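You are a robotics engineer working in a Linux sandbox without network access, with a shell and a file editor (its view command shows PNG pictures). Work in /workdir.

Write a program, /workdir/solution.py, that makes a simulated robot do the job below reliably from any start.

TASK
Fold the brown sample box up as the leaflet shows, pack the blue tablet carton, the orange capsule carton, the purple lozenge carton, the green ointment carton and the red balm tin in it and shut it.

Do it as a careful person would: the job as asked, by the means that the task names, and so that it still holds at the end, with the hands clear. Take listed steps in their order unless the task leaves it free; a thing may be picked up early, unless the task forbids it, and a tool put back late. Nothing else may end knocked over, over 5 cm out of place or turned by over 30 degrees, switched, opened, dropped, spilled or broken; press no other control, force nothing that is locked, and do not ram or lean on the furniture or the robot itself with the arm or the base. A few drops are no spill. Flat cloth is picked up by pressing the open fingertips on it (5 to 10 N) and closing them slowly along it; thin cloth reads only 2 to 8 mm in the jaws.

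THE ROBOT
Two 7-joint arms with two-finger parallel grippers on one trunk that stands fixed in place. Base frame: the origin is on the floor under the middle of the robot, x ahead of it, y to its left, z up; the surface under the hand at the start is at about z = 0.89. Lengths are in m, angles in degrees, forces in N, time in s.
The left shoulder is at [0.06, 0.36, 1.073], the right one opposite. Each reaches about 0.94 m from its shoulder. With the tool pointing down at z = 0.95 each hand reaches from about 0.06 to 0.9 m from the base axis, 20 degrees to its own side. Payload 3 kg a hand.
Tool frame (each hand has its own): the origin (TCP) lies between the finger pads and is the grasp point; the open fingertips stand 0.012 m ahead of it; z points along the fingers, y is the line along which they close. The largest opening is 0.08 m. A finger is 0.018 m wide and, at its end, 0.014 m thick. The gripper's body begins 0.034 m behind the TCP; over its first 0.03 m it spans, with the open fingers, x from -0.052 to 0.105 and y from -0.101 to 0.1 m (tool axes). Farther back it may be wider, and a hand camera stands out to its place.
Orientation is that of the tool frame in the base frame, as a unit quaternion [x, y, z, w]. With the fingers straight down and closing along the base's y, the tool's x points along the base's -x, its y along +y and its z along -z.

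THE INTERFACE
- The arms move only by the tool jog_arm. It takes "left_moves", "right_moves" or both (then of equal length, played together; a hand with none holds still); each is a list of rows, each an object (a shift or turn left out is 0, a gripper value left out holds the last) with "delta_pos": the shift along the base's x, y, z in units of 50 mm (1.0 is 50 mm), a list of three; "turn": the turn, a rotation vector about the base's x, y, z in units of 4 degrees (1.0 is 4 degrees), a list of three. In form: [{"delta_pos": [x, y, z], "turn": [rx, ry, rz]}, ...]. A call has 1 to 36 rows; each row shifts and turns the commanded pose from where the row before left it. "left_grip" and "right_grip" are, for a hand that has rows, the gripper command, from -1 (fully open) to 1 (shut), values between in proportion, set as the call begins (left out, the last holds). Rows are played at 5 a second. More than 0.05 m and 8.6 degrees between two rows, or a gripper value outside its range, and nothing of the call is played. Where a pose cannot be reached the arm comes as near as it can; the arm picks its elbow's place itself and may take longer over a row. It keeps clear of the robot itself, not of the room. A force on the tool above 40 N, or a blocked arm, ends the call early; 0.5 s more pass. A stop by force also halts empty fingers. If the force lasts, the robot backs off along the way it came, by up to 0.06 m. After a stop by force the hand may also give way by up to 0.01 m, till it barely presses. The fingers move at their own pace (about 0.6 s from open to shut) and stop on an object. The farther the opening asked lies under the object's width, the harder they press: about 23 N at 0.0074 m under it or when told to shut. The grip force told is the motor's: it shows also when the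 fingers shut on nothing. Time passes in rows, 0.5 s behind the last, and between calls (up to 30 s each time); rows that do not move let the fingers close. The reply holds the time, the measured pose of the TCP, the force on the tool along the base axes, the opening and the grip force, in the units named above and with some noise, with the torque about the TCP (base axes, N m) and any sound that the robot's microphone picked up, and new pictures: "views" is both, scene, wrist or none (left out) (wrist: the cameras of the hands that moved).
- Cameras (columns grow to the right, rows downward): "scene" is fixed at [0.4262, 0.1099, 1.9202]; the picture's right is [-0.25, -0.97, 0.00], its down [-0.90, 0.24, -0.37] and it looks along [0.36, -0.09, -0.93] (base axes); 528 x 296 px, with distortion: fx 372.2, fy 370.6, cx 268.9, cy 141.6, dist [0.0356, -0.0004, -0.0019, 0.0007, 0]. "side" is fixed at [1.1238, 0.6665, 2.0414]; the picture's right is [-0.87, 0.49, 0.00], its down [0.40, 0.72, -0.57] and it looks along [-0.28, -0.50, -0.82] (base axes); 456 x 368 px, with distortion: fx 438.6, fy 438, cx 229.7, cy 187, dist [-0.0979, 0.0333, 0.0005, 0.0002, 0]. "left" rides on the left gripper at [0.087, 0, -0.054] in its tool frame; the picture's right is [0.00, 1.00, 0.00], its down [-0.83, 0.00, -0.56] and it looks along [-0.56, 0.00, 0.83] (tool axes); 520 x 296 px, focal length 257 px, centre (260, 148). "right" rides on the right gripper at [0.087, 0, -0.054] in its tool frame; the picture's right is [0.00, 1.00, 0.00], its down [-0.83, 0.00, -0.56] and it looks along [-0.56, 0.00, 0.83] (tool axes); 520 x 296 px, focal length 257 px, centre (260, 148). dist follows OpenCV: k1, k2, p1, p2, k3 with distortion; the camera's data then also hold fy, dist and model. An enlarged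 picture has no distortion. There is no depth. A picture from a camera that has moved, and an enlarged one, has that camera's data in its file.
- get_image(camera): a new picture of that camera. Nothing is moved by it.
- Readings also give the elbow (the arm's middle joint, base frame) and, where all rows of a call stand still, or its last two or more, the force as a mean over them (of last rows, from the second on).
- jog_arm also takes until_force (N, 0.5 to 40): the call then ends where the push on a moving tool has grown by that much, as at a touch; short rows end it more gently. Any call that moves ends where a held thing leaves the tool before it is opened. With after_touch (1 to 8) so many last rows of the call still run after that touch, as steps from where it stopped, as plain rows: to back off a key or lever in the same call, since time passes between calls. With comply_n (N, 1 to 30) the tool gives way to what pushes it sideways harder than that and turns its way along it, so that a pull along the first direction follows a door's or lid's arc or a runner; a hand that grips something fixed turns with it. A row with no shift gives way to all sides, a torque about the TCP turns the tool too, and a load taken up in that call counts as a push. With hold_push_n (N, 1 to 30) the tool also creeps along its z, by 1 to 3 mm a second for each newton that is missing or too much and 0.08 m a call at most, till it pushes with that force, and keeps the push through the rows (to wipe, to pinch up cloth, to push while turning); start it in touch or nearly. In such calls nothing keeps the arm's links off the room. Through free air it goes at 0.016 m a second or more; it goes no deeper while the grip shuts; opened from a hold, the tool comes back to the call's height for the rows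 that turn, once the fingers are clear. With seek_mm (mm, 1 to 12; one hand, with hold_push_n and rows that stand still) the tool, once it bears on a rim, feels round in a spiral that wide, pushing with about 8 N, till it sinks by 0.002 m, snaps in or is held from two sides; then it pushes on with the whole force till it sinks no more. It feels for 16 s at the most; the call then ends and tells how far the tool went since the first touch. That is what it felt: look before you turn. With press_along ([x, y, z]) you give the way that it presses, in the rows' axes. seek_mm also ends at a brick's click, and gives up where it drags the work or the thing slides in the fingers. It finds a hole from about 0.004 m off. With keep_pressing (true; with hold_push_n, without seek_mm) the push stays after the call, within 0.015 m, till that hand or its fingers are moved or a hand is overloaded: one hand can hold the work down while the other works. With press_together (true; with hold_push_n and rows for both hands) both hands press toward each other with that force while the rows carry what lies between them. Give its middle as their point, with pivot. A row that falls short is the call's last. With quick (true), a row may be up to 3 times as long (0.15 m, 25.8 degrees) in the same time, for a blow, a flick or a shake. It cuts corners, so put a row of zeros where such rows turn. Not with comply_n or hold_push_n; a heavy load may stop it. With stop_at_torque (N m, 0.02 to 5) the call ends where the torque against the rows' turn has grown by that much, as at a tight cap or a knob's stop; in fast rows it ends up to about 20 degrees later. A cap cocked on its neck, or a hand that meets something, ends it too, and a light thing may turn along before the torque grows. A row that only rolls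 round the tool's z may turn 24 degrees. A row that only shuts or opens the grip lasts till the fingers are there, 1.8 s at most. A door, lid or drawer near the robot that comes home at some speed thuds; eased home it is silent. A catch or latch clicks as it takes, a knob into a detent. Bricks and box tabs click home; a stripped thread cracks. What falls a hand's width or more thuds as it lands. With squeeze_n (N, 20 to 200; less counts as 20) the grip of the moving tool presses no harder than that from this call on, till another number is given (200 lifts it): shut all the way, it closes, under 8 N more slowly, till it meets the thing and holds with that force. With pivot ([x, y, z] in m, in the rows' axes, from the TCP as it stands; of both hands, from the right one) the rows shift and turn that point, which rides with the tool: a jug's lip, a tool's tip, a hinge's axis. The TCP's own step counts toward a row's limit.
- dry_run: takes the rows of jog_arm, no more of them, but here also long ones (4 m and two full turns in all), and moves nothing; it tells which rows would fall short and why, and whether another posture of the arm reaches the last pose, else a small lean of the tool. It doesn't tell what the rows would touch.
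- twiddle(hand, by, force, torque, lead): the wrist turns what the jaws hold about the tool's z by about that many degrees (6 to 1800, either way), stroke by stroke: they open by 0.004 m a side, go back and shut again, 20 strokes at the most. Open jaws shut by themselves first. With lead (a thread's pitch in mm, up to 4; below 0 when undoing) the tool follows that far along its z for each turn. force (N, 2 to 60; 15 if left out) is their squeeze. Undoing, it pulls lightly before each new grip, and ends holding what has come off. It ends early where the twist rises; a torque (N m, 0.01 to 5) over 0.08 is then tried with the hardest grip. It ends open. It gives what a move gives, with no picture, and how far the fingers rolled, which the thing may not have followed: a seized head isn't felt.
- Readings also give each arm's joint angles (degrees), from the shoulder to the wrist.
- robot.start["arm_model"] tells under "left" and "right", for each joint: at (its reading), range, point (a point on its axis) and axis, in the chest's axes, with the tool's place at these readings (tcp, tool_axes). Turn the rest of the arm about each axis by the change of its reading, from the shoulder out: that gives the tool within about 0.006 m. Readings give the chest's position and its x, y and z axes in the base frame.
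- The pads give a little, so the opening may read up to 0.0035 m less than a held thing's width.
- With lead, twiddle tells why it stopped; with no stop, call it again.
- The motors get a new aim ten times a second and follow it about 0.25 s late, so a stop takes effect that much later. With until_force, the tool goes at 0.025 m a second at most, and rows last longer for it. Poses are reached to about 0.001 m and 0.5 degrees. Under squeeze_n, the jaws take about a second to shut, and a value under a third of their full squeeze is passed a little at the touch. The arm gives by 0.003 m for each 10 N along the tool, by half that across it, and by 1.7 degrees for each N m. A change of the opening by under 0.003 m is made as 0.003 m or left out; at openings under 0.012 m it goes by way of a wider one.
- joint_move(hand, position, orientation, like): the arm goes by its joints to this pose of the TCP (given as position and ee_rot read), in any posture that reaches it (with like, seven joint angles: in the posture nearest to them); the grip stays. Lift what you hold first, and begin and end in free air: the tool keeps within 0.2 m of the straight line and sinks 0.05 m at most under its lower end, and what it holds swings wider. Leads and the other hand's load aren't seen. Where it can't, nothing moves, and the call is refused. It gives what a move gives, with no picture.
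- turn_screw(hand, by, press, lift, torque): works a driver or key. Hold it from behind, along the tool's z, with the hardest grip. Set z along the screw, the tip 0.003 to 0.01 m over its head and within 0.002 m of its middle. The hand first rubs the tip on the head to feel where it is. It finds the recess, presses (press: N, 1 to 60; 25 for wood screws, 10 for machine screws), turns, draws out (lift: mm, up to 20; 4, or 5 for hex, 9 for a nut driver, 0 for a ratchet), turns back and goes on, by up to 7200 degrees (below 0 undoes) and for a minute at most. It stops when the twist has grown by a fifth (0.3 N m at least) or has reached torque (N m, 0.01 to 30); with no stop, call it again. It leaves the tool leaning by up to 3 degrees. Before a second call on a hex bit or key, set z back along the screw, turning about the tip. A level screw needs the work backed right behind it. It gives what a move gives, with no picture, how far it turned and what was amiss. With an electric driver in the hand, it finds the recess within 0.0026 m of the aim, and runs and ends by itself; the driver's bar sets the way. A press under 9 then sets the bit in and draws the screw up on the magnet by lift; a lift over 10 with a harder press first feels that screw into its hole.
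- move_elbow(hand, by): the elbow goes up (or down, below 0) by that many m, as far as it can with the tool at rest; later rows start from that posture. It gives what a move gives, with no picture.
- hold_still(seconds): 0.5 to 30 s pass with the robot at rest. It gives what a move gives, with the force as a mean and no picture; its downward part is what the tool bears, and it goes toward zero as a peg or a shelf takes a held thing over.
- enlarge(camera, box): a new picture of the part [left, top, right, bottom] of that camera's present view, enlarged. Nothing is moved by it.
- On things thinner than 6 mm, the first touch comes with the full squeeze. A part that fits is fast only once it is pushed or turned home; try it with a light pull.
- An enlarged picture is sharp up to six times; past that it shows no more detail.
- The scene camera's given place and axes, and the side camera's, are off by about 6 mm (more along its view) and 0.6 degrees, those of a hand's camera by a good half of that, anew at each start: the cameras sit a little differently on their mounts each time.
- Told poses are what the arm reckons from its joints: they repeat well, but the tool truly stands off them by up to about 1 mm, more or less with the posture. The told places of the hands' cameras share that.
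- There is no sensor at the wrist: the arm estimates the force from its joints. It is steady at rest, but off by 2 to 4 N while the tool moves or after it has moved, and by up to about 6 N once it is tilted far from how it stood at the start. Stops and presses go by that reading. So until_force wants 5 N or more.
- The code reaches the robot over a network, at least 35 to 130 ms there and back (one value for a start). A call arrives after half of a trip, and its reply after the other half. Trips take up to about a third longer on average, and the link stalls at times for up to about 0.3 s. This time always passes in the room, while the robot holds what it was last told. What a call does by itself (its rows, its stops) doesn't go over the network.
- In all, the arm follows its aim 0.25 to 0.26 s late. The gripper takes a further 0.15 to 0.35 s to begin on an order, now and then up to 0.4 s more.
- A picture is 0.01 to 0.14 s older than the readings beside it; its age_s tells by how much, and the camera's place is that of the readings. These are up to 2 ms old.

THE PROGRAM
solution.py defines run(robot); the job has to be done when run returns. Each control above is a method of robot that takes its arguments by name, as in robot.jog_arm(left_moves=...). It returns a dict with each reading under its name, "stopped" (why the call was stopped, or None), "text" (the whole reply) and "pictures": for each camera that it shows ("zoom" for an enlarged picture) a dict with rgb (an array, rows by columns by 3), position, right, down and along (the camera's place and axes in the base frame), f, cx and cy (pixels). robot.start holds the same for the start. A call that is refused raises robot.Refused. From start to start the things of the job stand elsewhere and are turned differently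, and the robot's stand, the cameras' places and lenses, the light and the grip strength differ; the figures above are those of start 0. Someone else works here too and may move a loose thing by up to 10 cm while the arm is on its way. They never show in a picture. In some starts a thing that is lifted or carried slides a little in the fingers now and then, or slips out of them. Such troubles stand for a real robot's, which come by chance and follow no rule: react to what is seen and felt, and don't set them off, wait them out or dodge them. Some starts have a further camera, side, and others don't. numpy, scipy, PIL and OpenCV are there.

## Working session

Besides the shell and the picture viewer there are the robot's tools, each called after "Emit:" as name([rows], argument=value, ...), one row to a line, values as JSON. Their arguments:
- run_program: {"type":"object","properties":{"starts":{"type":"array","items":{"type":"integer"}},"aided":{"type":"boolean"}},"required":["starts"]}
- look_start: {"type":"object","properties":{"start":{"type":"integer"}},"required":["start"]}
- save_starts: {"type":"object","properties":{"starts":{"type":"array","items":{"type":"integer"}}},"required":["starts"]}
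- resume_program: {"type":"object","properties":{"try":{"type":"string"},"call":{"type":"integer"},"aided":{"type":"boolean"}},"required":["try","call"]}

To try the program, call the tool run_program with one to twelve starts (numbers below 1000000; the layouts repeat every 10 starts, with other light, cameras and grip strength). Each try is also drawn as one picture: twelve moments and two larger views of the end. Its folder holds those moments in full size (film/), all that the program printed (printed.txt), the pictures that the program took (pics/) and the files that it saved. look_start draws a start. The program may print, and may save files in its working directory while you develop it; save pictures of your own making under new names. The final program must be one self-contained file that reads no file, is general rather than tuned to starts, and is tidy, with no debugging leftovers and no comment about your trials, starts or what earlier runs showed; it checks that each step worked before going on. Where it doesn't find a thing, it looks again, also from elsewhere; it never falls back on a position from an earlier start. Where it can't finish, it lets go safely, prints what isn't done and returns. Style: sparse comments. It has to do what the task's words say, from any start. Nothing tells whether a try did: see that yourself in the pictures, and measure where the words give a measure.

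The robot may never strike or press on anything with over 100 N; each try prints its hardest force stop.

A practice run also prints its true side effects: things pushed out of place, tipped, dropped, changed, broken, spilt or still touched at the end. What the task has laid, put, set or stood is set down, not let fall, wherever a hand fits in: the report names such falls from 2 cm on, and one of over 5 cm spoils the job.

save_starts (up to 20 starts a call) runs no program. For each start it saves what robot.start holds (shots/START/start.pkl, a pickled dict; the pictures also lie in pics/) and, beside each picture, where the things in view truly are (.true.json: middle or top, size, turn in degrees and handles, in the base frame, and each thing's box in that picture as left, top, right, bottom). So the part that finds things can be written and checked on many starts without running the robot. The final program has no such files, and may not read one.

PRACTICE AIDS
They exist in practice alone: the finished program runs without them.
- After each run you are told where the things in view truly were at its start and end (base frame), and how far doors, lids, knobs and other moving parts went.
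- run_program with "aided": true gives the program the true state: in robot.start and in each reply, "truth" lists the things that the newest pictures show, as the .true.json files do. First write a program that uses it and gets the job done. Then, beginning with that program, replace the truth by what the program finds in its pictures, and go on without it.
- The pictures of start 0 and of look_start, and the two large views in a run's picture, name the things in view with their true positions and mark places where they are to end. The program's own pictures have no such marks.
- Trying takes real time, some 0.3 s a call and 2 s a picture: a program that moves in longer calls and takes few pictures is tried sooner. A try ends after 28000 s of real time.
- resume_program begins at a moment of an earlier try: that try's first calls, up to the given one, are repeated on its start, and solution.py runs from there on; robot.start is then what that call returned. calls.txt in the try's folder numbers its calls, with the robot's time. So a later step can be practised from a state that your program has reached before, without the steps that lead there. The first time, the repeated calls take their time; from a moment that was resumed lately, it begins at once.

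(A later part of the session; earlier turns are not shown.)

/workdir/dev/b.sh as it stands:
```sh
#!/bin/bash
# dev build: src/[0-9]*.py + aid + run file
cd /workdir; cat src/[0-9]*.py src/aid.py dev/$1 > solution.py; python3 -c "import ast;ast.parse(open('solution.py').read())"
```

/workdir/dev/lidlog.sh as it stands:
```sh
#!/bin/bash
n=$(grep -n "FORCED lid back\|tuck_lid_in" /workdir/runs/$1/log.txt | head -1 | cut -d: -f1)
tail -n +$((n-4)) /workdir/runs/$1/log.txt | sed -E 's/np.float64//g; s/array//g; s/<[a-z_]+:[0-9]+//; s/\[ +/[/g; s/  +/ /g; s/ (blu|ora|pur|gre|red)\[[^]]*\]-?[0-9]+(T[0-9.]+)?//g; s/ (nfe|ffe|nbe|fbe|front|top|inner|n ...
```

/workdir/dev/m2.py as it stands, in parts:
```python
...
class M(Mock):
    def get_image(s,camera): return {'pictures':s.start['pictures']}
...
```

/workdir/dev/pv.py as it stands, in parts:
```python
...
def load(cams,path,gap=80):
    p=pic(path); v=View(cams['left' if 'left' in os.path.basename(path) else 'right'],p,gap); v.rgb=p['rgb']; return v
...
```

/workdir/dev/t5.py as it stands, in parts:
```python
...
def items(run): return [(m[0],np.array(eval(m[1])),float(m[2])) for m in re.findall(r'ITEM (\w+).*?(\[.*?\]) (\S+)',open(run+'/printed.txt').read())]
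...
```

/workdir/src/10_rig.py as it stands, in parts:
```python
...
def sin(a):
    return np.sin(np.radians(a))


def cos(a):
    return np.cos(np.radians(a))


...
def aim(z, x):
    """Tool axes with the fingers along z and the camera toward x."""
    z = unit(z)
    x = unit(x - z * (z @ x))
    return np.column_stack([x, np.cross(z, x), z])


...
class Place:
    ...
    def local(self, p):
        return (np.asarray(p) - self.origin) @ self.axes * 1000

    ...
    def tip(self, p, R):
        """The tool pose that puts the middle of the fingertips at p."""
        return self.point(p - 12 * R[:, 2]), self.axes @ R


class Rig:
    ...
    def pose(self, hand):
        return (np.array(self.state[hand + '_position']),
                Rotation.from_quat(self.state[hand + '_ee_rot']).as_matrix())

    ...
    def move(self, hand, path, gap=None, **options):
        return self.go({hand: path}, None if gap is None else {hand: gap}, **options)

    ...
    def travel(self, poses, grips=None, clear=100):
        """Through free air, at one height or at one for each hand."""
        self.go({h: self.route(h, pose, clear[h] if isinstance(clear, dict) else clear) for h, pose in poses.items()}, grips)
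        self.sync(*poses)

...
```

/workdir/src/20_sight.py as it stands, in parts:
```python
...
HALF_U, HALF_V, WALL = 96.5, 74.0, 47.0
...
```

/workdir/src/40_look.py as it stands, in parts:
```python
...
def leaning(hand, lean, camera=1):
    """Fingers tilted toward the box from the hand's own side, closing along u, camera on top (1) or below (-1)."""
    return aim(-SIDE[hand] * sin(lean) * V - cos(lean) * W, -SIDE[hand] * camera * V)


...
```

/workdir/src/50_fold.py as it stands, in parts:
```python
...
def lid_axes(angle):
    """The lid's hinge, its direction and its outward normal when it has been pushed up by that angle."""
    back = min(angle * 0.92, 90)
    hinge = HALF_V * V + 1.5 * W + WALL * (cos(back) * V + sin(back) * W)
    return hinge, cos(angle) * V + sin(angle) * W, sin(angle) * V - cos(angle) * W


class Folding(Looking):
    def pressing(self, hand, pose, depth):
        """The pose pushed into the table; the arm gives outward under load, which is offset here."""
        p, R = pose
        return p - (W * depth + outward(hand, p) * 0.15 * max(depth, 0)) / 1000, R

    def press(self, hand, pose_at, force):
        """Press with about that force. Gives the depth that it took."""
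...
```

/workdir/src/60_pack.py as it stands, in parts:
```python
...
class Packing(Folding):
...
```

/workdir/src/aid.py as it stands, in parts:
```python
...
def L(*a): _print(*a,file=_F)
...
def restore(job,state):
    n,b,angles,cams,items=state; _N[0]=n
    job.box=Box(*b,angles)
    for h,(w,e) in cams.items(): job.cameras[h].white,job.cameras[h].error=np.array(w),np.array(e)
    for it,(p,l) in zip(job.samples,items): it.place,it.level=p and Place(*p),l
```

```bash
cd /workdir && for s in 70 71 74 75 76 77 78 79; do echo "== $s"; dev/lidlog.sh 054_start$s 1 400 | grep "press:896\|tuck_lid_in:1255\|_w:1631.*L \[.* R \[" | awk '!/L \[0.[0-9] 172|L \[-4[0-9]|L \[.* 4[01]\.[0-9] 4/' | cut -c1-130 | head -8; done; ls runs/054_start75/state_*| tail -5; grep -n "tuck_lid_in" runs/054_start75/log.txt | head -2 | cut -c1-100
```

```text
== 70
722 t=1641 press:896 | R [-0.6 -65. 57.1] F[4 6 13] o49.9 g0
723 t=1649 tuck_lid_in:1255 | L [0.6 49.1 61.8] F[0 3 0] o71.5 g0
724 t=1650 tuck_lid_in:1255 | L [0.7 47.8 60.6] F[-1 1 0] o71.5 g0
725 t=1655 _w:1631 | L [0.9 47.9 60.4] F[-1 1 0] o71.5 g0 | R [-0.1 -64.9 56.6] F[6 8 12] o49.9 g0
746 t=1691 _w:1631 | L [0.4 41.4 38.8] F[0 1 2] o71.5 g0 | R [0.5 -133.9 70.8] F[3 4 -4] o49.9 g0
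== 71
706 t=1596 press:896 | R [0.9 -67.3 58.2] F[-3 -1 21] o49.9 g0
707 t=1604 tuck_lid_in:1255 | L [0.7 48.9 62.9] F[-1 2 1] o72.0 g0
708 t=1605 tuck_lid_in:1255 | L [0.6 47.8 62. ] F[0 3 4] o72.1 g0
709 t=1610 _w:1631 | L [0.7 47.6 61.8] F[0 2 4] o72.1 g0 | R [-0.6 -66.9 49.2] F[-3 0 2] o49.9 g0
753 t=1682 press:896 | R [1.1 -66.7 58. ] F[-2 0 19] o49.6 g0
754 t=1690 tuck_lid_in:1255 | L [-0.6 48.3 60.9] F[1 2 -1] o71.8 g0
755 t=1692 tuck_lid_in:1255 | L [-0.8 47.1 58.7] F[1 0 1] o72.1 g1
756 t=1697 _w:1631 | L [-0.8 47.2 58.7] F[1 0 1] o72.1 g0 | R [1.1 -66.6 57.9] F[-2 0 19] o49.6 g0
== 74
672 t=1560 press:896 | R [1. -67.4 57.5] F[-3 -1 22] o49.5 g0
673 t=1568 tuck_lid_in:1255 | L [0.8 49. 62.3] F[1 2 1] o71.8 g0
674 t=1568 tuck_lid_in:1255 | L [0. 48. 60.6] F[1 2 2] o71.8 g0
675 t=1574 _w:1631 | L [0.2 47.5 60.3] F[-1 1 2] o71.8 g0 | R [1. -67.2 57.3] F[-3 0 22] o49.5 g0
696 t=1611 _w:1631 | L [0.2 41.8 39.6] F[-1 -1 0] o71.8 g0 | R [-0.5 -134.2 70.4] F[-4 1 3] o49.5 g0
== 75
612 t=1374 press:896 | R [0.7 -66.8 57.6] F[-1 -3 19] o49.8 g0
613 t=1382 tuck_lid_in:1255 | L [0.5 48.8 63.8] F[1 2 4] o72.2 g1
614 t=1382 tuck_lid_in:1255 | L [0.9 48.5 63.5] F[2 1 5] o72.2 g0
615 t=1388 _w:1631 | L [1. 48.4 63.5] F[2 1 5] o72.2 g0 | R [-0.7 -66.6 49. ] F[-1 0 1] o49.8 g0
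639 t=1427 press:896 | R [-0.1 -67.6 57.9] F[-2 -1 18] o50.0 g0
640 t=1435 tuck_lid_in:1255 | L [0.4 48.4 62.9] F[-2 4 2] o72.0 g0
641 t=1436 tuck_lid_in:1255 | L [-0. 47.4 61.6] F[1 0 3] o72.0 g0
642 t=1442 _w:1631 | L [-0.1 47.4 61.4] F[1 -1 4] o72.0 g0 | R [-0.2 -67.4 57.8] F[-3 -1 17] o50.0 g0
== 76
608 t=1383 _w:1631 | L [-0.1 172.7 18.4] F[1 -1 0] o69.9 g0 | R [-44. -70.9 25.1] F[-1 -2 0] o9.3 g27
643 t=1458 press:896 | R [0.6 -68.2 57.9] F[-3 -2 16] o49.8 g0
644 t=1466 tuck_lid_in:1255 | L [1.8 48.5 62.4] F[0 0 2] o72.3 g0
645 t=1467 tuck_lid_in:1255 | L [2.1 48.7 62.2] F[-1 1 7] o72.3 g1
646 t=1472 _w:1631 | L [2.2 48.6 62.1] F[-1 1 7] o72.3 g1 | R [-1.4 -67.4 48.8] F[-1 -3 0] o49.8 g0
690 t=1546 press:896 | R [0.3 -67.1 57.8] F[-1 -1 17] o49.8 g0
691 t=1554 tuck_lid_in:1255 | L [0.3 48.3 62.2] F[0 -1 -1] o72.0 g0
692 t=1555 tuck_lid_in:1255 | L [0.2 47.3 59.9] F[0 -2 1] o72.0 g0
== 77
774 t=1798 press:896 | R [0.3 -67.6 57.4] F[-2 -1 18] o50.0 g0
775 t=1806 tuck_lid_in:1255 | L [-0.4 48.5 62.4] F[0 1 5] o72.1 g0
776 t=1807 tuck_lid_in:1255 | L [-0.1 47.8 60.6] F[0 0 3] o72.1 g0
777 t=1812 _w:1631 | L [-0.2 47.7 60.5] F[0 0 3] o72.1 g0 | R [0.1 -67.1 57.3] F[-4 0 19] o50.0 g0
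791 t=1834 press:896 | R [-0.6 -67.1 57.5] F[-2 0 18] o50.0 g0
792 t=1842 tuck_lid_in:1255 | L [0.3 48.1 63. ] F[1 2 5] o72.1 g0
793 t=1843 tuck_lid_in:1255 | L [0.3 47.7 61.1] F[2 3 2] o71.7 g0
794 t=1849 _w:1631 | L [0.1 47.5 61. ] F[2 3 2] o71.7 g0 | R [-0.6 -67. 57.5] F[-2 0 18] o50.0 g0
== 78
672 t=1519 press:896 | R [-0.1 -67. 57.6] F[1 1 18] o49.8 g0
673 t=1527 tuck_lid_in:1255 | L [1. 48.3 63.4] F[-2 2 4] o72.0 g0
674 t=1527 tuck_lid_in:1255 | L [1.4 47.7 63. ] F[-2 0 5] o72.0 g0
675 t=1533 _w:1631 | L [1.3 47.6 62.9] F[-2 1 5] o72.0 g1 | R [-1.5 -66.9 48.7] F[0 1 1] o49.8 g0
699 t=1572 press:896 | R [1. -67.9 57.4] F[1 0 18] o49.6 g0
700 t=1580 tuck_lid_in:1255 | L [2. 50.2 62.3] F[-3 0 5] o72.0 g0
701 t=1581 tuck_lid_in:1255 | L [1.2 47.9 61.4] F[-3 0 4] o72.0 g1
702 t=1586 _w:1631 | L [1.2 47.9 61.3] F[-3 0 4] o72.0 g1 | R [-0.7 -66.8 48.4] F[1 0 1] o49.6 g0
== 79
613 t=1352 press:896 | R [0.7 -68.2 57.6] F[0 -6 17] o49.7 g0
614 t=1360 tuck_lid_in:1255 | L [0.9 48.4 62.2] F[-1 3 2] o72.3 g1
615 t=1361 tuck_lid_in:1255 | L [1. 48.2 62.1] F[-3 4 6] o72.3 g0
616 t=1366 _w:1631 | L [1.3 47.9 62.1] F[-2 4 5] o72.3 g1 | R [-1. -68.2 49. ] F[0 -6 -2] o49.7 g0
660 t=1437 press:896 | R [0.6 -66.9 57.5] F[0 -4 16] o49.7 g0
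661 t=1445 tuck_lid_in:1255 | L [0. 47. 61.8] F[-2 2 1] o72.3 g0
662 t=1446 tuck_lid_in:1255 | L [-0.1 46.4 59.8] F[-2 2 1] o72.0 g0
663 t=1452 _w:1631 | L [-0.2 46.4 59.8] F[-2 2 1] o72.0 g0 | R [0.8 -67. 57.5] F[0 -5 16] o49.7 g0
runs/054_start75/state_0586.pkl
runs/054_start75/state_0605.pkl
runs/054_start75/state_0622.pkl
runs/054_start75/state_0632.pkl
runs/054_start75/state_0669.pkl
741:606 t=1370 approach:795<tuck_lid_in:1252 | L [  0.3 252.3  86.4] F[ 0 -1  3] o72.0 g0 | R [   0.
746:609 t=1371 tuck_lid_in:1253<close_lid:1279 | R [  0.6 -65.9  77.3] F[-1 -2  0] o49.8 g0
```

```bash
cd /workdir && python3 - <<'E'
import pickle
s=pickle.load(open('runs/054_start75/state_0605.pkl','rb'))
n,b,a,c,it=s
st=(n,[float(x) for x in b],{k:round(float(v),2) for k,v in a.items()},{h:([float(x) for x in w],[float(x) for x in e]) for h,(w,e) in c.items()},[(p and [float(x) for x in p],float(l)) for p,l in it])
open('dev/st75.py','w').write('STATE=%r\n'%(st,))
E
cat > dev/x1.py <<'E'
def T(job,tag=''):
    o=job.rig.robot._r.get_image(camera='right'); box=job.box
    t={x['name'].replace('brown sample box ',''):x for x in o['truth']}
    s=tag
    b=t.get('brown sample box')
    if b: s+=' box %s tilt %s'%(box.local(b['centre']).round(1),b['tilt'])
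    for k in ('wall top','back wall','lid','lid flap'):
        if k in t: s+=' | %s %.0f piv %s'%(k,t[k]['now'],box.local(t[k]['pivot'])[1:].round(0))
    L('   T',s,'R',box.local(o['right_position']+0.012*job.rig.pose('right')[1][:,2]).round(1),np.round(o['right_contact_force']))
def run(robot):
    job=Packing(robot); restore(job,STATE)
    rig, box, R = job.rig, job.box, leaning('right', 62)
    def ahead(v, w): return box.tip(np.array([0, v, w]) - 9 * R[:, 0], R)
    def pinning(depth): return job.pressing('right', ahead(-70.5 + 18 * cos(62), 50 + 18 * sin(62)), depth)
    def cupping(angle, back=0):
        tilt = np.interp(angle, (132, 155, 165, 180), (55, 33, 27, 17))
        forward = sin(tilt) * W - cos(tilt) * V
        hinge, along, out = lid_axes(angle)
        p = hinge + np.interp(angle, (70, 95, 120), (115, 55, 60)) * along
        p = p + out * (1.5 + 7 * abs(out @ forward)) - 43 * forward
        heel = (p - 36 * forward) @ V - HALF_V - 1.5
        p = p - along * np.interp(angle, (120, 132), (0, heel)) / min(along @ V, -0.5)
        return box.tip(p + back * V, aim(-sin(tilt) * V - cos(tilt) * W, -U))
    rig.travel({'right': ahead(-110, 90), 'left': cupping(52, back=45)}, {'right': 50, 'left': 72}, clear=130)
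    rig.move('right', [pinning(-20)], step=20)
    job.press('right', pinning, 15)
    rig.move('left', [cupping(a) for a in range(51, 73, 3)], step=12); T(job,'72')
    for a in range(78,151,6):
        rig.move('left', [cupping(a-3),cupping(a)], step=12); T(job,str(a))
E
cat dev/st75.py dev/x1.py > dev/rx.py; dev/b.sh rx.py; sed -n '603,607p' runs/054_start75/calls.txt
```

```text
603 1364.2 s jog_arm
604 1364.3 s get_image
605 1364.4 s get_image
606 1369.5 s jog_arm
607 1369.6 s get_image
```

Emit:
resume_program(try="054_start75", call=605, aided=true)

```text
start 75: the program crashed; ended at 1375 s after 7 calls; force stops 0; side effects: sb box roll is still touched; sb box lid is still touched; picture: runs/055_start75/film.png
truly, at the start (base frame, m): brown sample box middle [0.671, -0.022, 0.891], turned 12.0 degrees; blue tablet carton middle [0.62, -0.293, 0.903], turned -108.0 degrees; brown sample box inside top [0.67, -0.02, 0.893], turned 12.0 degrees; orange capsule carton middle [0.691, -0.316, 0.903], turned -108.0 degrees; purple lozenge carton middle [0.917, 0.295, 0.903], turned -171.0 degrees; green ointment carton middle [0.93, 0.211, 0.904], turned -171.0 degrees; red balm tin middle [0.763, -0.339, 0.903], turned -108.0 degrees; brown sample box lid flap middle [0.615, 0.251, 0.891], turned to 0.0 degrees (shut 90.0, open 0.0); brown sample box lid middle [0.633, 0.164, 0.891], turned to -0.0 degrees (shut 90.0, open 0.0); brown sample box left lid wing middle [0.524, 0.145, 0.891], turned to 0.0 degrees (shut 90.0, open 0.0); brown sample box right lid wing middle [0.74, 0.189, 0.891], turned to 0.0 degrees (shut 90.0, open 0.0); brown sample box back wall middle [0.651, 0.074, 0.891], turned to -0.0 degrees (shut 90.0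, open 0.0); brown sample box left back ear middle [0.534, 0.049, 0.891], turned to 0.0 degrees (shut 90.0, open 0.0); brown sample box right back ear middle [0.769, 0.097, 0.891], turned to 0.0 degrees (shut 90.0, open 0.0); brown sample box left front ear middle [0.573, -0.144, 0.891], turned to -0.0 degrees (shut 90.0, open 0.0); steel sample tray middle [0.691, -0.316, 0.896], turned -108.0 degrees
truly, at the end (base frame, m): brown sample box middle [0.62, 0.04, 0.891], turned 0.0 degrees; blue tablet carton middle [0.556, 0.071, 0.902], turned -90.0 degrees; brown sample box inside top [0.62, 0.042, 0.893], turned 0.0 degrees; orange capsule carton middle [0.6, 0.071, 0.902], turned -92.0 degrees; purple lozenge carton middle [0.666, 0.086, 0.902], turned 180.0 degrees; green ointment carton middle [0.59, 0.006, 0.903], turned 180.0 degrees; red balm tin middle [0.665, 0.036, 0.902], turned -109.0 degrees; brown sample box wall top middle [0.619, -0.031, 0.939], turned to 87.8 degrees (shut 90.0, open 0.0); brown sample box front wall middle [0.619, -0.034, 0.915], turned to 89.4 degrees (shut 90.0, open 0.0); brown sample box inner wall middle [0.619, -0.027, 0.916], turned to 91.3 degrees (shut 90.0, open 0.0); brown sample box lid middle [0.621, 0.154, 1.0], turned to 7.7 degrees (shut 90.0, open 0.0); brown sample box right front ear middle [0.687, -0.031, 0.915], turned to 89.6 degrees (shut 90.0, open 0.0); brown sample box left front ear middle [0.551, -0.03, 0.915], turned to 89.6 degrees (shut 90.0, open 0.0); brown sample box lid flap middle [0.621, 0.163, 1.081], turned to 54.8 degrees (shut 90.0, open 0.0); brown sample box left lid wing middle [0.529, 0.139, 1.008], turned to 92.8 degrees (shut 90.0, open 0.0); brown sample box right lid wing middle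 [0.711, 0.138, 1.008], turned to 93.3 degrees (shut 90.0, open 0.0)
truly, parts that move: brown sample box lid flap turns from 90 (shut) to 0 (open) degrees: 0 at the start, 0 to 95 on the way, 54.8 at the end; brown sample box lid turns from 90 (shut) to 0 (open) degrees: -0 at the start, -0.2 to 14.7 on the way, 7.7 at the end; brown sample box left lid wing turns from 90 (shut) to 0 (open) degrees: 0 at the start, 0 to 155.7 on the way, 92.8 at the end; brown sample box right lid wing turns from 90 (shut) to 0 (open) degrees: 0 at the start, 0 to 156.6 on the way, 93.3 at the end; brown sample box back wall turns from 90 (shut) to 0 (open) degrees: -0 at the start, -1 to 90.5 on the way, 44.9 at the end; brown sample box left back ear turns from 90 (shut) to 0 (open) degrees: 0 at the start, -6.9 to 143 on the way, 85.8 at the end; brown sample box right back ear turns from 90 (shut) to 0 (open) degrees: 0 at the start, -8 to 142.5 on the way, 84.8 at the end; brown sample box left front ear turns from 90 (shut) to 0 (open) degrees: -0 at the start, -6.7 to 144.5 on the way, 89.6 at the end
Traceback (most recent call last):
  File "solution.py", line 1619, in run
    rig.move('left', [cupping(a) for a in range(51, 73, 3)], step=12); T(job,'72')
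                                                                       ~^^^^^^^^^^
  File "solution.py", line 1601, in T
    L('   T',s,'R',box.local(o['right_position']+0.012*job.rig.pose('right')[1][:,2]).round(1),np.round(o['right_contact_force']))
                             ~^^^^^^^^^^^^^^^^^^
KeyError: 'right_position'
```

```bash
cd /workdir; ls; ls src dev; wc -l src/*.py; cat dev/x1.py; cat dev/st75.py | head -c 1500; cat dev/b.sh
```

```text
dev
pics
runs
shots
solution.py
src
start0
view
dev:
50_fold_035.py
b.sh
e1.py
e2.py
e3.py
e4.py
e5.py
e6.py
e7.py
e8.py
kin.py
lg.sh
lg2.sh
lib.py
lidlog.sh
looks.py
m2.py
mk.sh
mock.py
mont.py
ortho.py
pn.py
posture.py
pr.sh
pv.py
r1.py
r2.py
r3.py
r4.py
r5.py
r6.py
r7.py
reach.py
rx.py
sheet.py
src_050
src_051
src_052
src_053
st75.py
sub.py
t1.py
t2.py
t3.py
t4.py
t5.py
t6.py
t7.py
t8.py
x1.py

src:
10_rig.py
20_sight.py
30_samples.py
40_look.py
50_fold.py
60_pack.py
70_run.py
aid.py
  225 src/10_rig.py
  273 src/20_sight.py
  212 src/30_samples.py
  157 src/40_look.py
  415 src/50_fold.py
  210 src/60_pack.py
   15 src/70_run.py
   84 src/aid.py
 1591 total
def T(job,tag=''):
    o=job.rig.robot._r.get_image(camera='right'); box=job.box
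    t={x['name'].replace('brown sample box ',''):x for x in o['truth']}
    s=tag
    b=t.get('brown sample box')
    if b: s+=' box %s tilt %s'%(box.local(b['centre']).round(1),b['tilt'])
    for k in ('wall top','back wall','lid','lid flap'):
        if k in t: s+=' | %s %.0f piv %s'%(k,t[k]['now'],box.local(t[k]['pivot'])[1:].round(0))
    L('   T',s,'R',box.local(o['right_position']+0.012*job.rig.pose('right')[1][:,2]).round(1),np.round(o['right_contact_force']))
def run(robot):
    job=Packing(robot); restore(job,STATE)
    rig, box, R = job.rig, job.box, leaning('right', 62)
    def ahead(v, w): return box.tip(np.array([0, v, w]) - 9 * R[:, 0], R)
    def pinning(depth): return job.pressing('right', ahead(-70.5 + 18 * cos(62), 50 + 18 * sin(62)), depth)
    def cupping(angle, back=0):
        tilt = np.interp(angle, (132, 155, 165, 180), (55, 33, 27, 17))
        forward = sin(tilt) * W - cos(tilt) * V
        hinge, along, out = lid_axes(angle)
        p = hinge + np.interp(angle, (70, 95, 120), (115, 55, 60)) * along
        p = p + out * (1.5 + 7 * abs(out @ forward)) - 43 * forward
        heel = (p - 36 * forward) @ V - HALF_V - 1.5
        p = p - along * np.interp(angle, (120, 132), (0, heel)) / min(along @ V, -0.5)
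        return box.tip(p + back * V, aim(-sin(tilt) * V - cos(tilt) * W, -U))
    rig.travel({'right': ahead(-110, 90), 'left': cupping(52, back=45)}, {'right': 50, 'left': 72}, clear=130)
    rig.move('right', [pinning(-20)], step=20)
    job.press('right', pinning, 15)
    rig.move('left', [cupping(a) for a in range(51, 73, 3)], step=12); T(job,'72')
    for a in range(78,151,6):
        rig.move('left', [cupping(a-3),cupping(a)], step=12); T(job,str(a))
STATE=(605, [0.6196385333876646, 0.040187858579638885, -0.4806788769992481], {'base': 0.0, 'front': 86.11, 'top': 89.87, 'inner': 90.0, 'back': 42.55, 'lid': 8.34, 'flap': 52.43, 'near side': 90.75, 'near wing': 92.63, 'near front ear': 86.26, 'near back ear': 87.27, 'far side': 89.75, 'far wing': 92.66, 'far front ear': 85.07, 'far back ear': 90.43}, {'left': ([1.0333333333333334, 1.0060240963855422, 0.9609856262833675], [-3.43346701309214, 3.6364254126520468, 8.17111209969952, -0.10272460128241802, 0.6430679145006609, 0.07578846686624646]), 'right': ([1.0700218818380742, 1.0201342281879195, 0.910958904109589], [0.22624977457275292, 1.580565752005821, 2.4071655007588797, 0.2794288014489291, 0.11269557290606419, 0.19695223619478766])}, [([0.5614865982631069, 0.06536480508614856, -89.96761209057985], 3.0), ([0.6063247677894515, 0.06544381449004359, -92.2099882236883], 3.0), ([0.6715587205475563, 0.08079646016224931, 0.03970853847465605], 3.0), ([0.5955765684524836, 0.0008265374569776148, -0.03239492245478459], 3.0), ([0.6697920780214377, 0.03045757099792903, -90.0], 3.0)])
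#!/bin/bash
# dev build: src/[0-9]*.py + aid + run file
cd /workdir; cat src/[0-9]*.py src/aid.py dev/$1 > solution.py; python3 -c "import ast;ast.parse(open('solution.py').read())"
```

```bash
cd /workdir; cat src/10_rig.py
```

```text
"""Fold the sample box, pack the five samples and shut it.

Box frame (mm): origin on the table under the middle of the base, v toward the
lid, u along the lid's hinge (away from the robot), w up.
"""
import itertools
import re
from contextlib import suppress

import cv2
import numpy as np
from scipy import ndimage, optimize
from scipy.spatial.transform import Rotation

TABLE = 0.89
HANDS = ('left', 'right')
SIDE = {'left': 1, 'right': -1}
U, V, W = np.eye(3)
REACH = 0.712
POSTURE = [0, 5, -5, 114, 59, 80, 61]


class Trouble(Exception):
    pass


class Slipped(Trouble):
    pass


class OutOfReach(Trouble):
    pass


def sin(a):
    return np.sin(np.radians(a))


def cos(a):
    return np.cos(np.radians(a))


def unit(v):
    v = np.asarray(v, float)
    return v / np.linalg.norm(v)


def turn(axis, angle):
    return Rotation.from_rotvec(unit(axis) * np.radians(angle)).as_matrix()


def aim(z, x):
    """Tool axes with the fingers along z and the camera toward x."""
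    z = unit(z)
    x = unit(x - z * (z @ x))
    return np.column_stack([x, np.cross(z, x), z])


def other(hand):
    return 'left' if hand == 'right' else 'right'


def outward(hand, p):
    """The level direction from the hand's shoulder to p."""
    return unit([p[0] - 0.06, p[1] - 0.36 * SIDE[hand], 0])


class Place:
    """A frame that lies on the table."""

    def __init__(self, x, y, yaw):
        self.origin = np.array([x, y, TABLE])
        self.yaw = yaw
        self.axes = turn(W, yaw)

    def point(self, p):
        return self.origin + np.asarray(p, float) @ self.axes.T / 1000

    def local(self, p):
        return (np.asarray(p) - self.origin) @ self.axes * 1000

    def near(self, place, distance, angle):
        return np.linalg.norm(place.origin - self.origin) * 1000 < distance and abs(place.yaw - self.yaw) < angle

    def tip(self, p, R):
        """The tool pose that puts the middle of the fingertips at p."""
        return self.point(p - 12 * R[:, 2]), self.axes @ R


class Rig:
    """The two arms, moved along lists of poses."""

    def __init__(self, robot):
        self.robot = robot
        self.state = robot.start
        self.clicks = 0
        self.goal = {h: self.pose(h) for h in HANDS}

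    def pose(self, hand):
        return (np.array(self.state[hand + '_position']),
                Rotation.from_quat(self.state[hand + '_ee_rot']).as_matrix())

    def force(self, hand):
        return np.array(self.state[hand + '_contact_force'])

    def opening(self, hand):
        return self.state[hand + '_opening'] * 1000

    def stretch(self, hand, pose):
        """How far the wrist is from the shoulder at that pose."""
        p, R = pose
        start = self.robot.start
        arm = (p - 0.207 * R[:, 2] - start['chest position'] - start['arm_model'][hand]['point'][0]) @ R
        return np.hypot(np.hypot(*arm[:2]) - 0.088, arm[2])

    def within_reach(self, hand, pose):
        p, R = pose
        return p - outward(hand, p) * 1.1 * max(self.stretch(hand, pose) - REACH, 0), R

    def steps(self, hand, path, step, swing):
        p, R = self.goal[hand]
        poses = []
        for q, Q in path:
            spin = Rotation.from_matrix(Q @ R.T).as_rotvec()
            n = int(np.ceil(max(np.linalg.norm(q - p) * 1000 / step, np.degrees(np.linalg.norm(spin)) / swing, 1e-6)))
            poses += [(p + (q - p) * f, Rotation.from_rotvec(spin * f).as_matrix() @ R)
                      for f in np.arange(1, n + 1) / n]
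            p, R = q, Q
        return poses

    def rows(self, hand, poses):
        return [{'delta_pos': ((q - p) / 0.05).tolist(),
                 'turn': (Rotation.from_matrix(Q @ R.T).as_rotvec(degrees=True) / 4).tolist()}
                for (p, R), (q, Q) in zip([self.goal[hand]] + poses, poses)]

    def go(self, paths, grips=None, step=40, swing=8, holding=False, **options):
        """Play the paths together. Openings and steps are in mm. Tells whether a touch ended it."""
        for h, gap in (grips or {}).items():
            options[h + '_grip'] = float(np.clip(1 - gap / 40, -1, 1))
        todo = {h: self.steps(h, path, step, swing) for h, path in paths.items()}
        while any(todo.values()):
            count = min(36, max(map(len, todo.values())))
            part = {h: (poses + paths[h][-1:] * count)[:count] for h, poses in todo.items()}
            self.state = self.robot.jog_arm(**{h + '_moves': self.rows(h, p) for h, p in part.items()}, **options)
            self.clicks += ' '.join(re.findall(r'heard:.*', self.state['text'])).count('click')
            stopped = self.state['stopped']
            if not stopped and 'out of reach' not in self.state['text']:
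                self.goal.update({h: p[-1] for h, p in part.items()})
                todo = {h: poses[count:] for h, poses in todo.items()}
                continue
            self.sync(*HANDS)
            if not stopped:
                raise OutOfReach('the arm does not reach that far')
            if 'as was asked' in stopped:
                return True
            if 'left the tool' not in stopped:
                raise Trouble(stopped)
            if holding:
                raise Slipped(stopped)
            row = re.search(r'row (\d+)', stopped)
            done = int(row.group(1)) - 1 if row else count - 1
            todo = {h: self.steps(h, poses[done:] or paths[h][-1:], step, swing) for h, poses in todo.items()}
        return False

    def move(self, hand, path, gap=None, **options):
        return self.go({hand: path}, None if gap is None else {hand: gap}, **options)

    def grip(self, hand, gap, force=200):
        self.move(hand, [self.goal[hand]], gap, squeeze_n=force)
        return self.opening(hand)

    def wait(self, seconds):
        self.state = self.robot.hold_still(seconds=seconds)

    def sync(self, *hands):
        self.goal.update({h: self.pose(h) for h in hands})

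    def shifted(self, hand, by):
        p, R = self.goal[hand]
        return p + np.asarray(by) / 1000, R

    def route(self, hand, pose, clear):
        """Up to the height `clear`, across, and down; the wrist turns the way that its joint allows."""
        def split(R):
            axis = np.cross(-W, R[:, 2])
            lean = axis / max(np.linalg.norm(axis), 1e-9) * np.arccos(np.clip(-R[2, 2], -1, 1))
            x = Rotation.from_rotvec(-lean).apply(R[:, 0])
            return lean, (np.degrees(np.arctan2(-SIDE[hand] * x[1], x[0])) - 65) % 360 + 65

        (p, R), (q, Q) = self.goal[hand], pose
        (lean0, twist0), (lean1, twist1) = split(R), split(Q)
        a = np.array([*p[:2], max(p[2], TABLE + clear / 1000)])
        b = np.array([*q[:2], max(q[2], TABLE + clear / 1000)])
        n = int(max(np.linalg.norm(b - a) / 0.038,
                    (abs(twist1 - twist0) + np.degrees(np.linalg.norm(lean1 - lean0))) / 7.8)) + 1
        path = [(a, R)]
        for f in np.linspace(0, 1, n + 1)[1:]:
            twist = twist0 + (twist1 - twist0) * f
            upright = aim(-W, np.array([cos(twist), -SIDE[hand] * sin(twist), 0]))
            path.append((a + (b - a) * f, Rotation.from_rotvec(lean0 + (lean1 - lean0) * f).as_matrix() @ upright))
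        return [self.within_reach(hand, pose) for pose in path + [pose]]

    def travel(self, poses, grips=None, clear=100):
        """Through free air, at one height or at one for each hand."""
        self.go({h: self.route(h, pose, clear[h] if isinstance(clear, dict) else clear) for h, pose in poses.items()}, grips)
        self.sync(*poses)

    def park(self, poses, clear):
        """Travel with open hands, and undo the drift that the wrist's turns leave in the arms' posture."""
        astray = []
        try:
            self.travel(poses, dict.fromkeys(poses, 80), clear)
        except OutOfReach:
            for hand, pose in poses.items():
                try:
                    self.travel({hand: pose}, None, clear)
                except OutOfReach:
                    astray.append(hand)
        for hand, (p, R) in poses.items():
            if hand in astray or max(abs(np.subtract(self.state[hand + '_joint angles'], POSTURE)[:5:2])) > 25:
                with suppress(self.robot.Refused):
                    self.state = self.robot.joint_move(hand=hand, position=p.tolist(), like=POSTURE,
                                                       orientation=Rotation.from_matrix(R).as_quat().tolist())
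                self.sync(hand)
```

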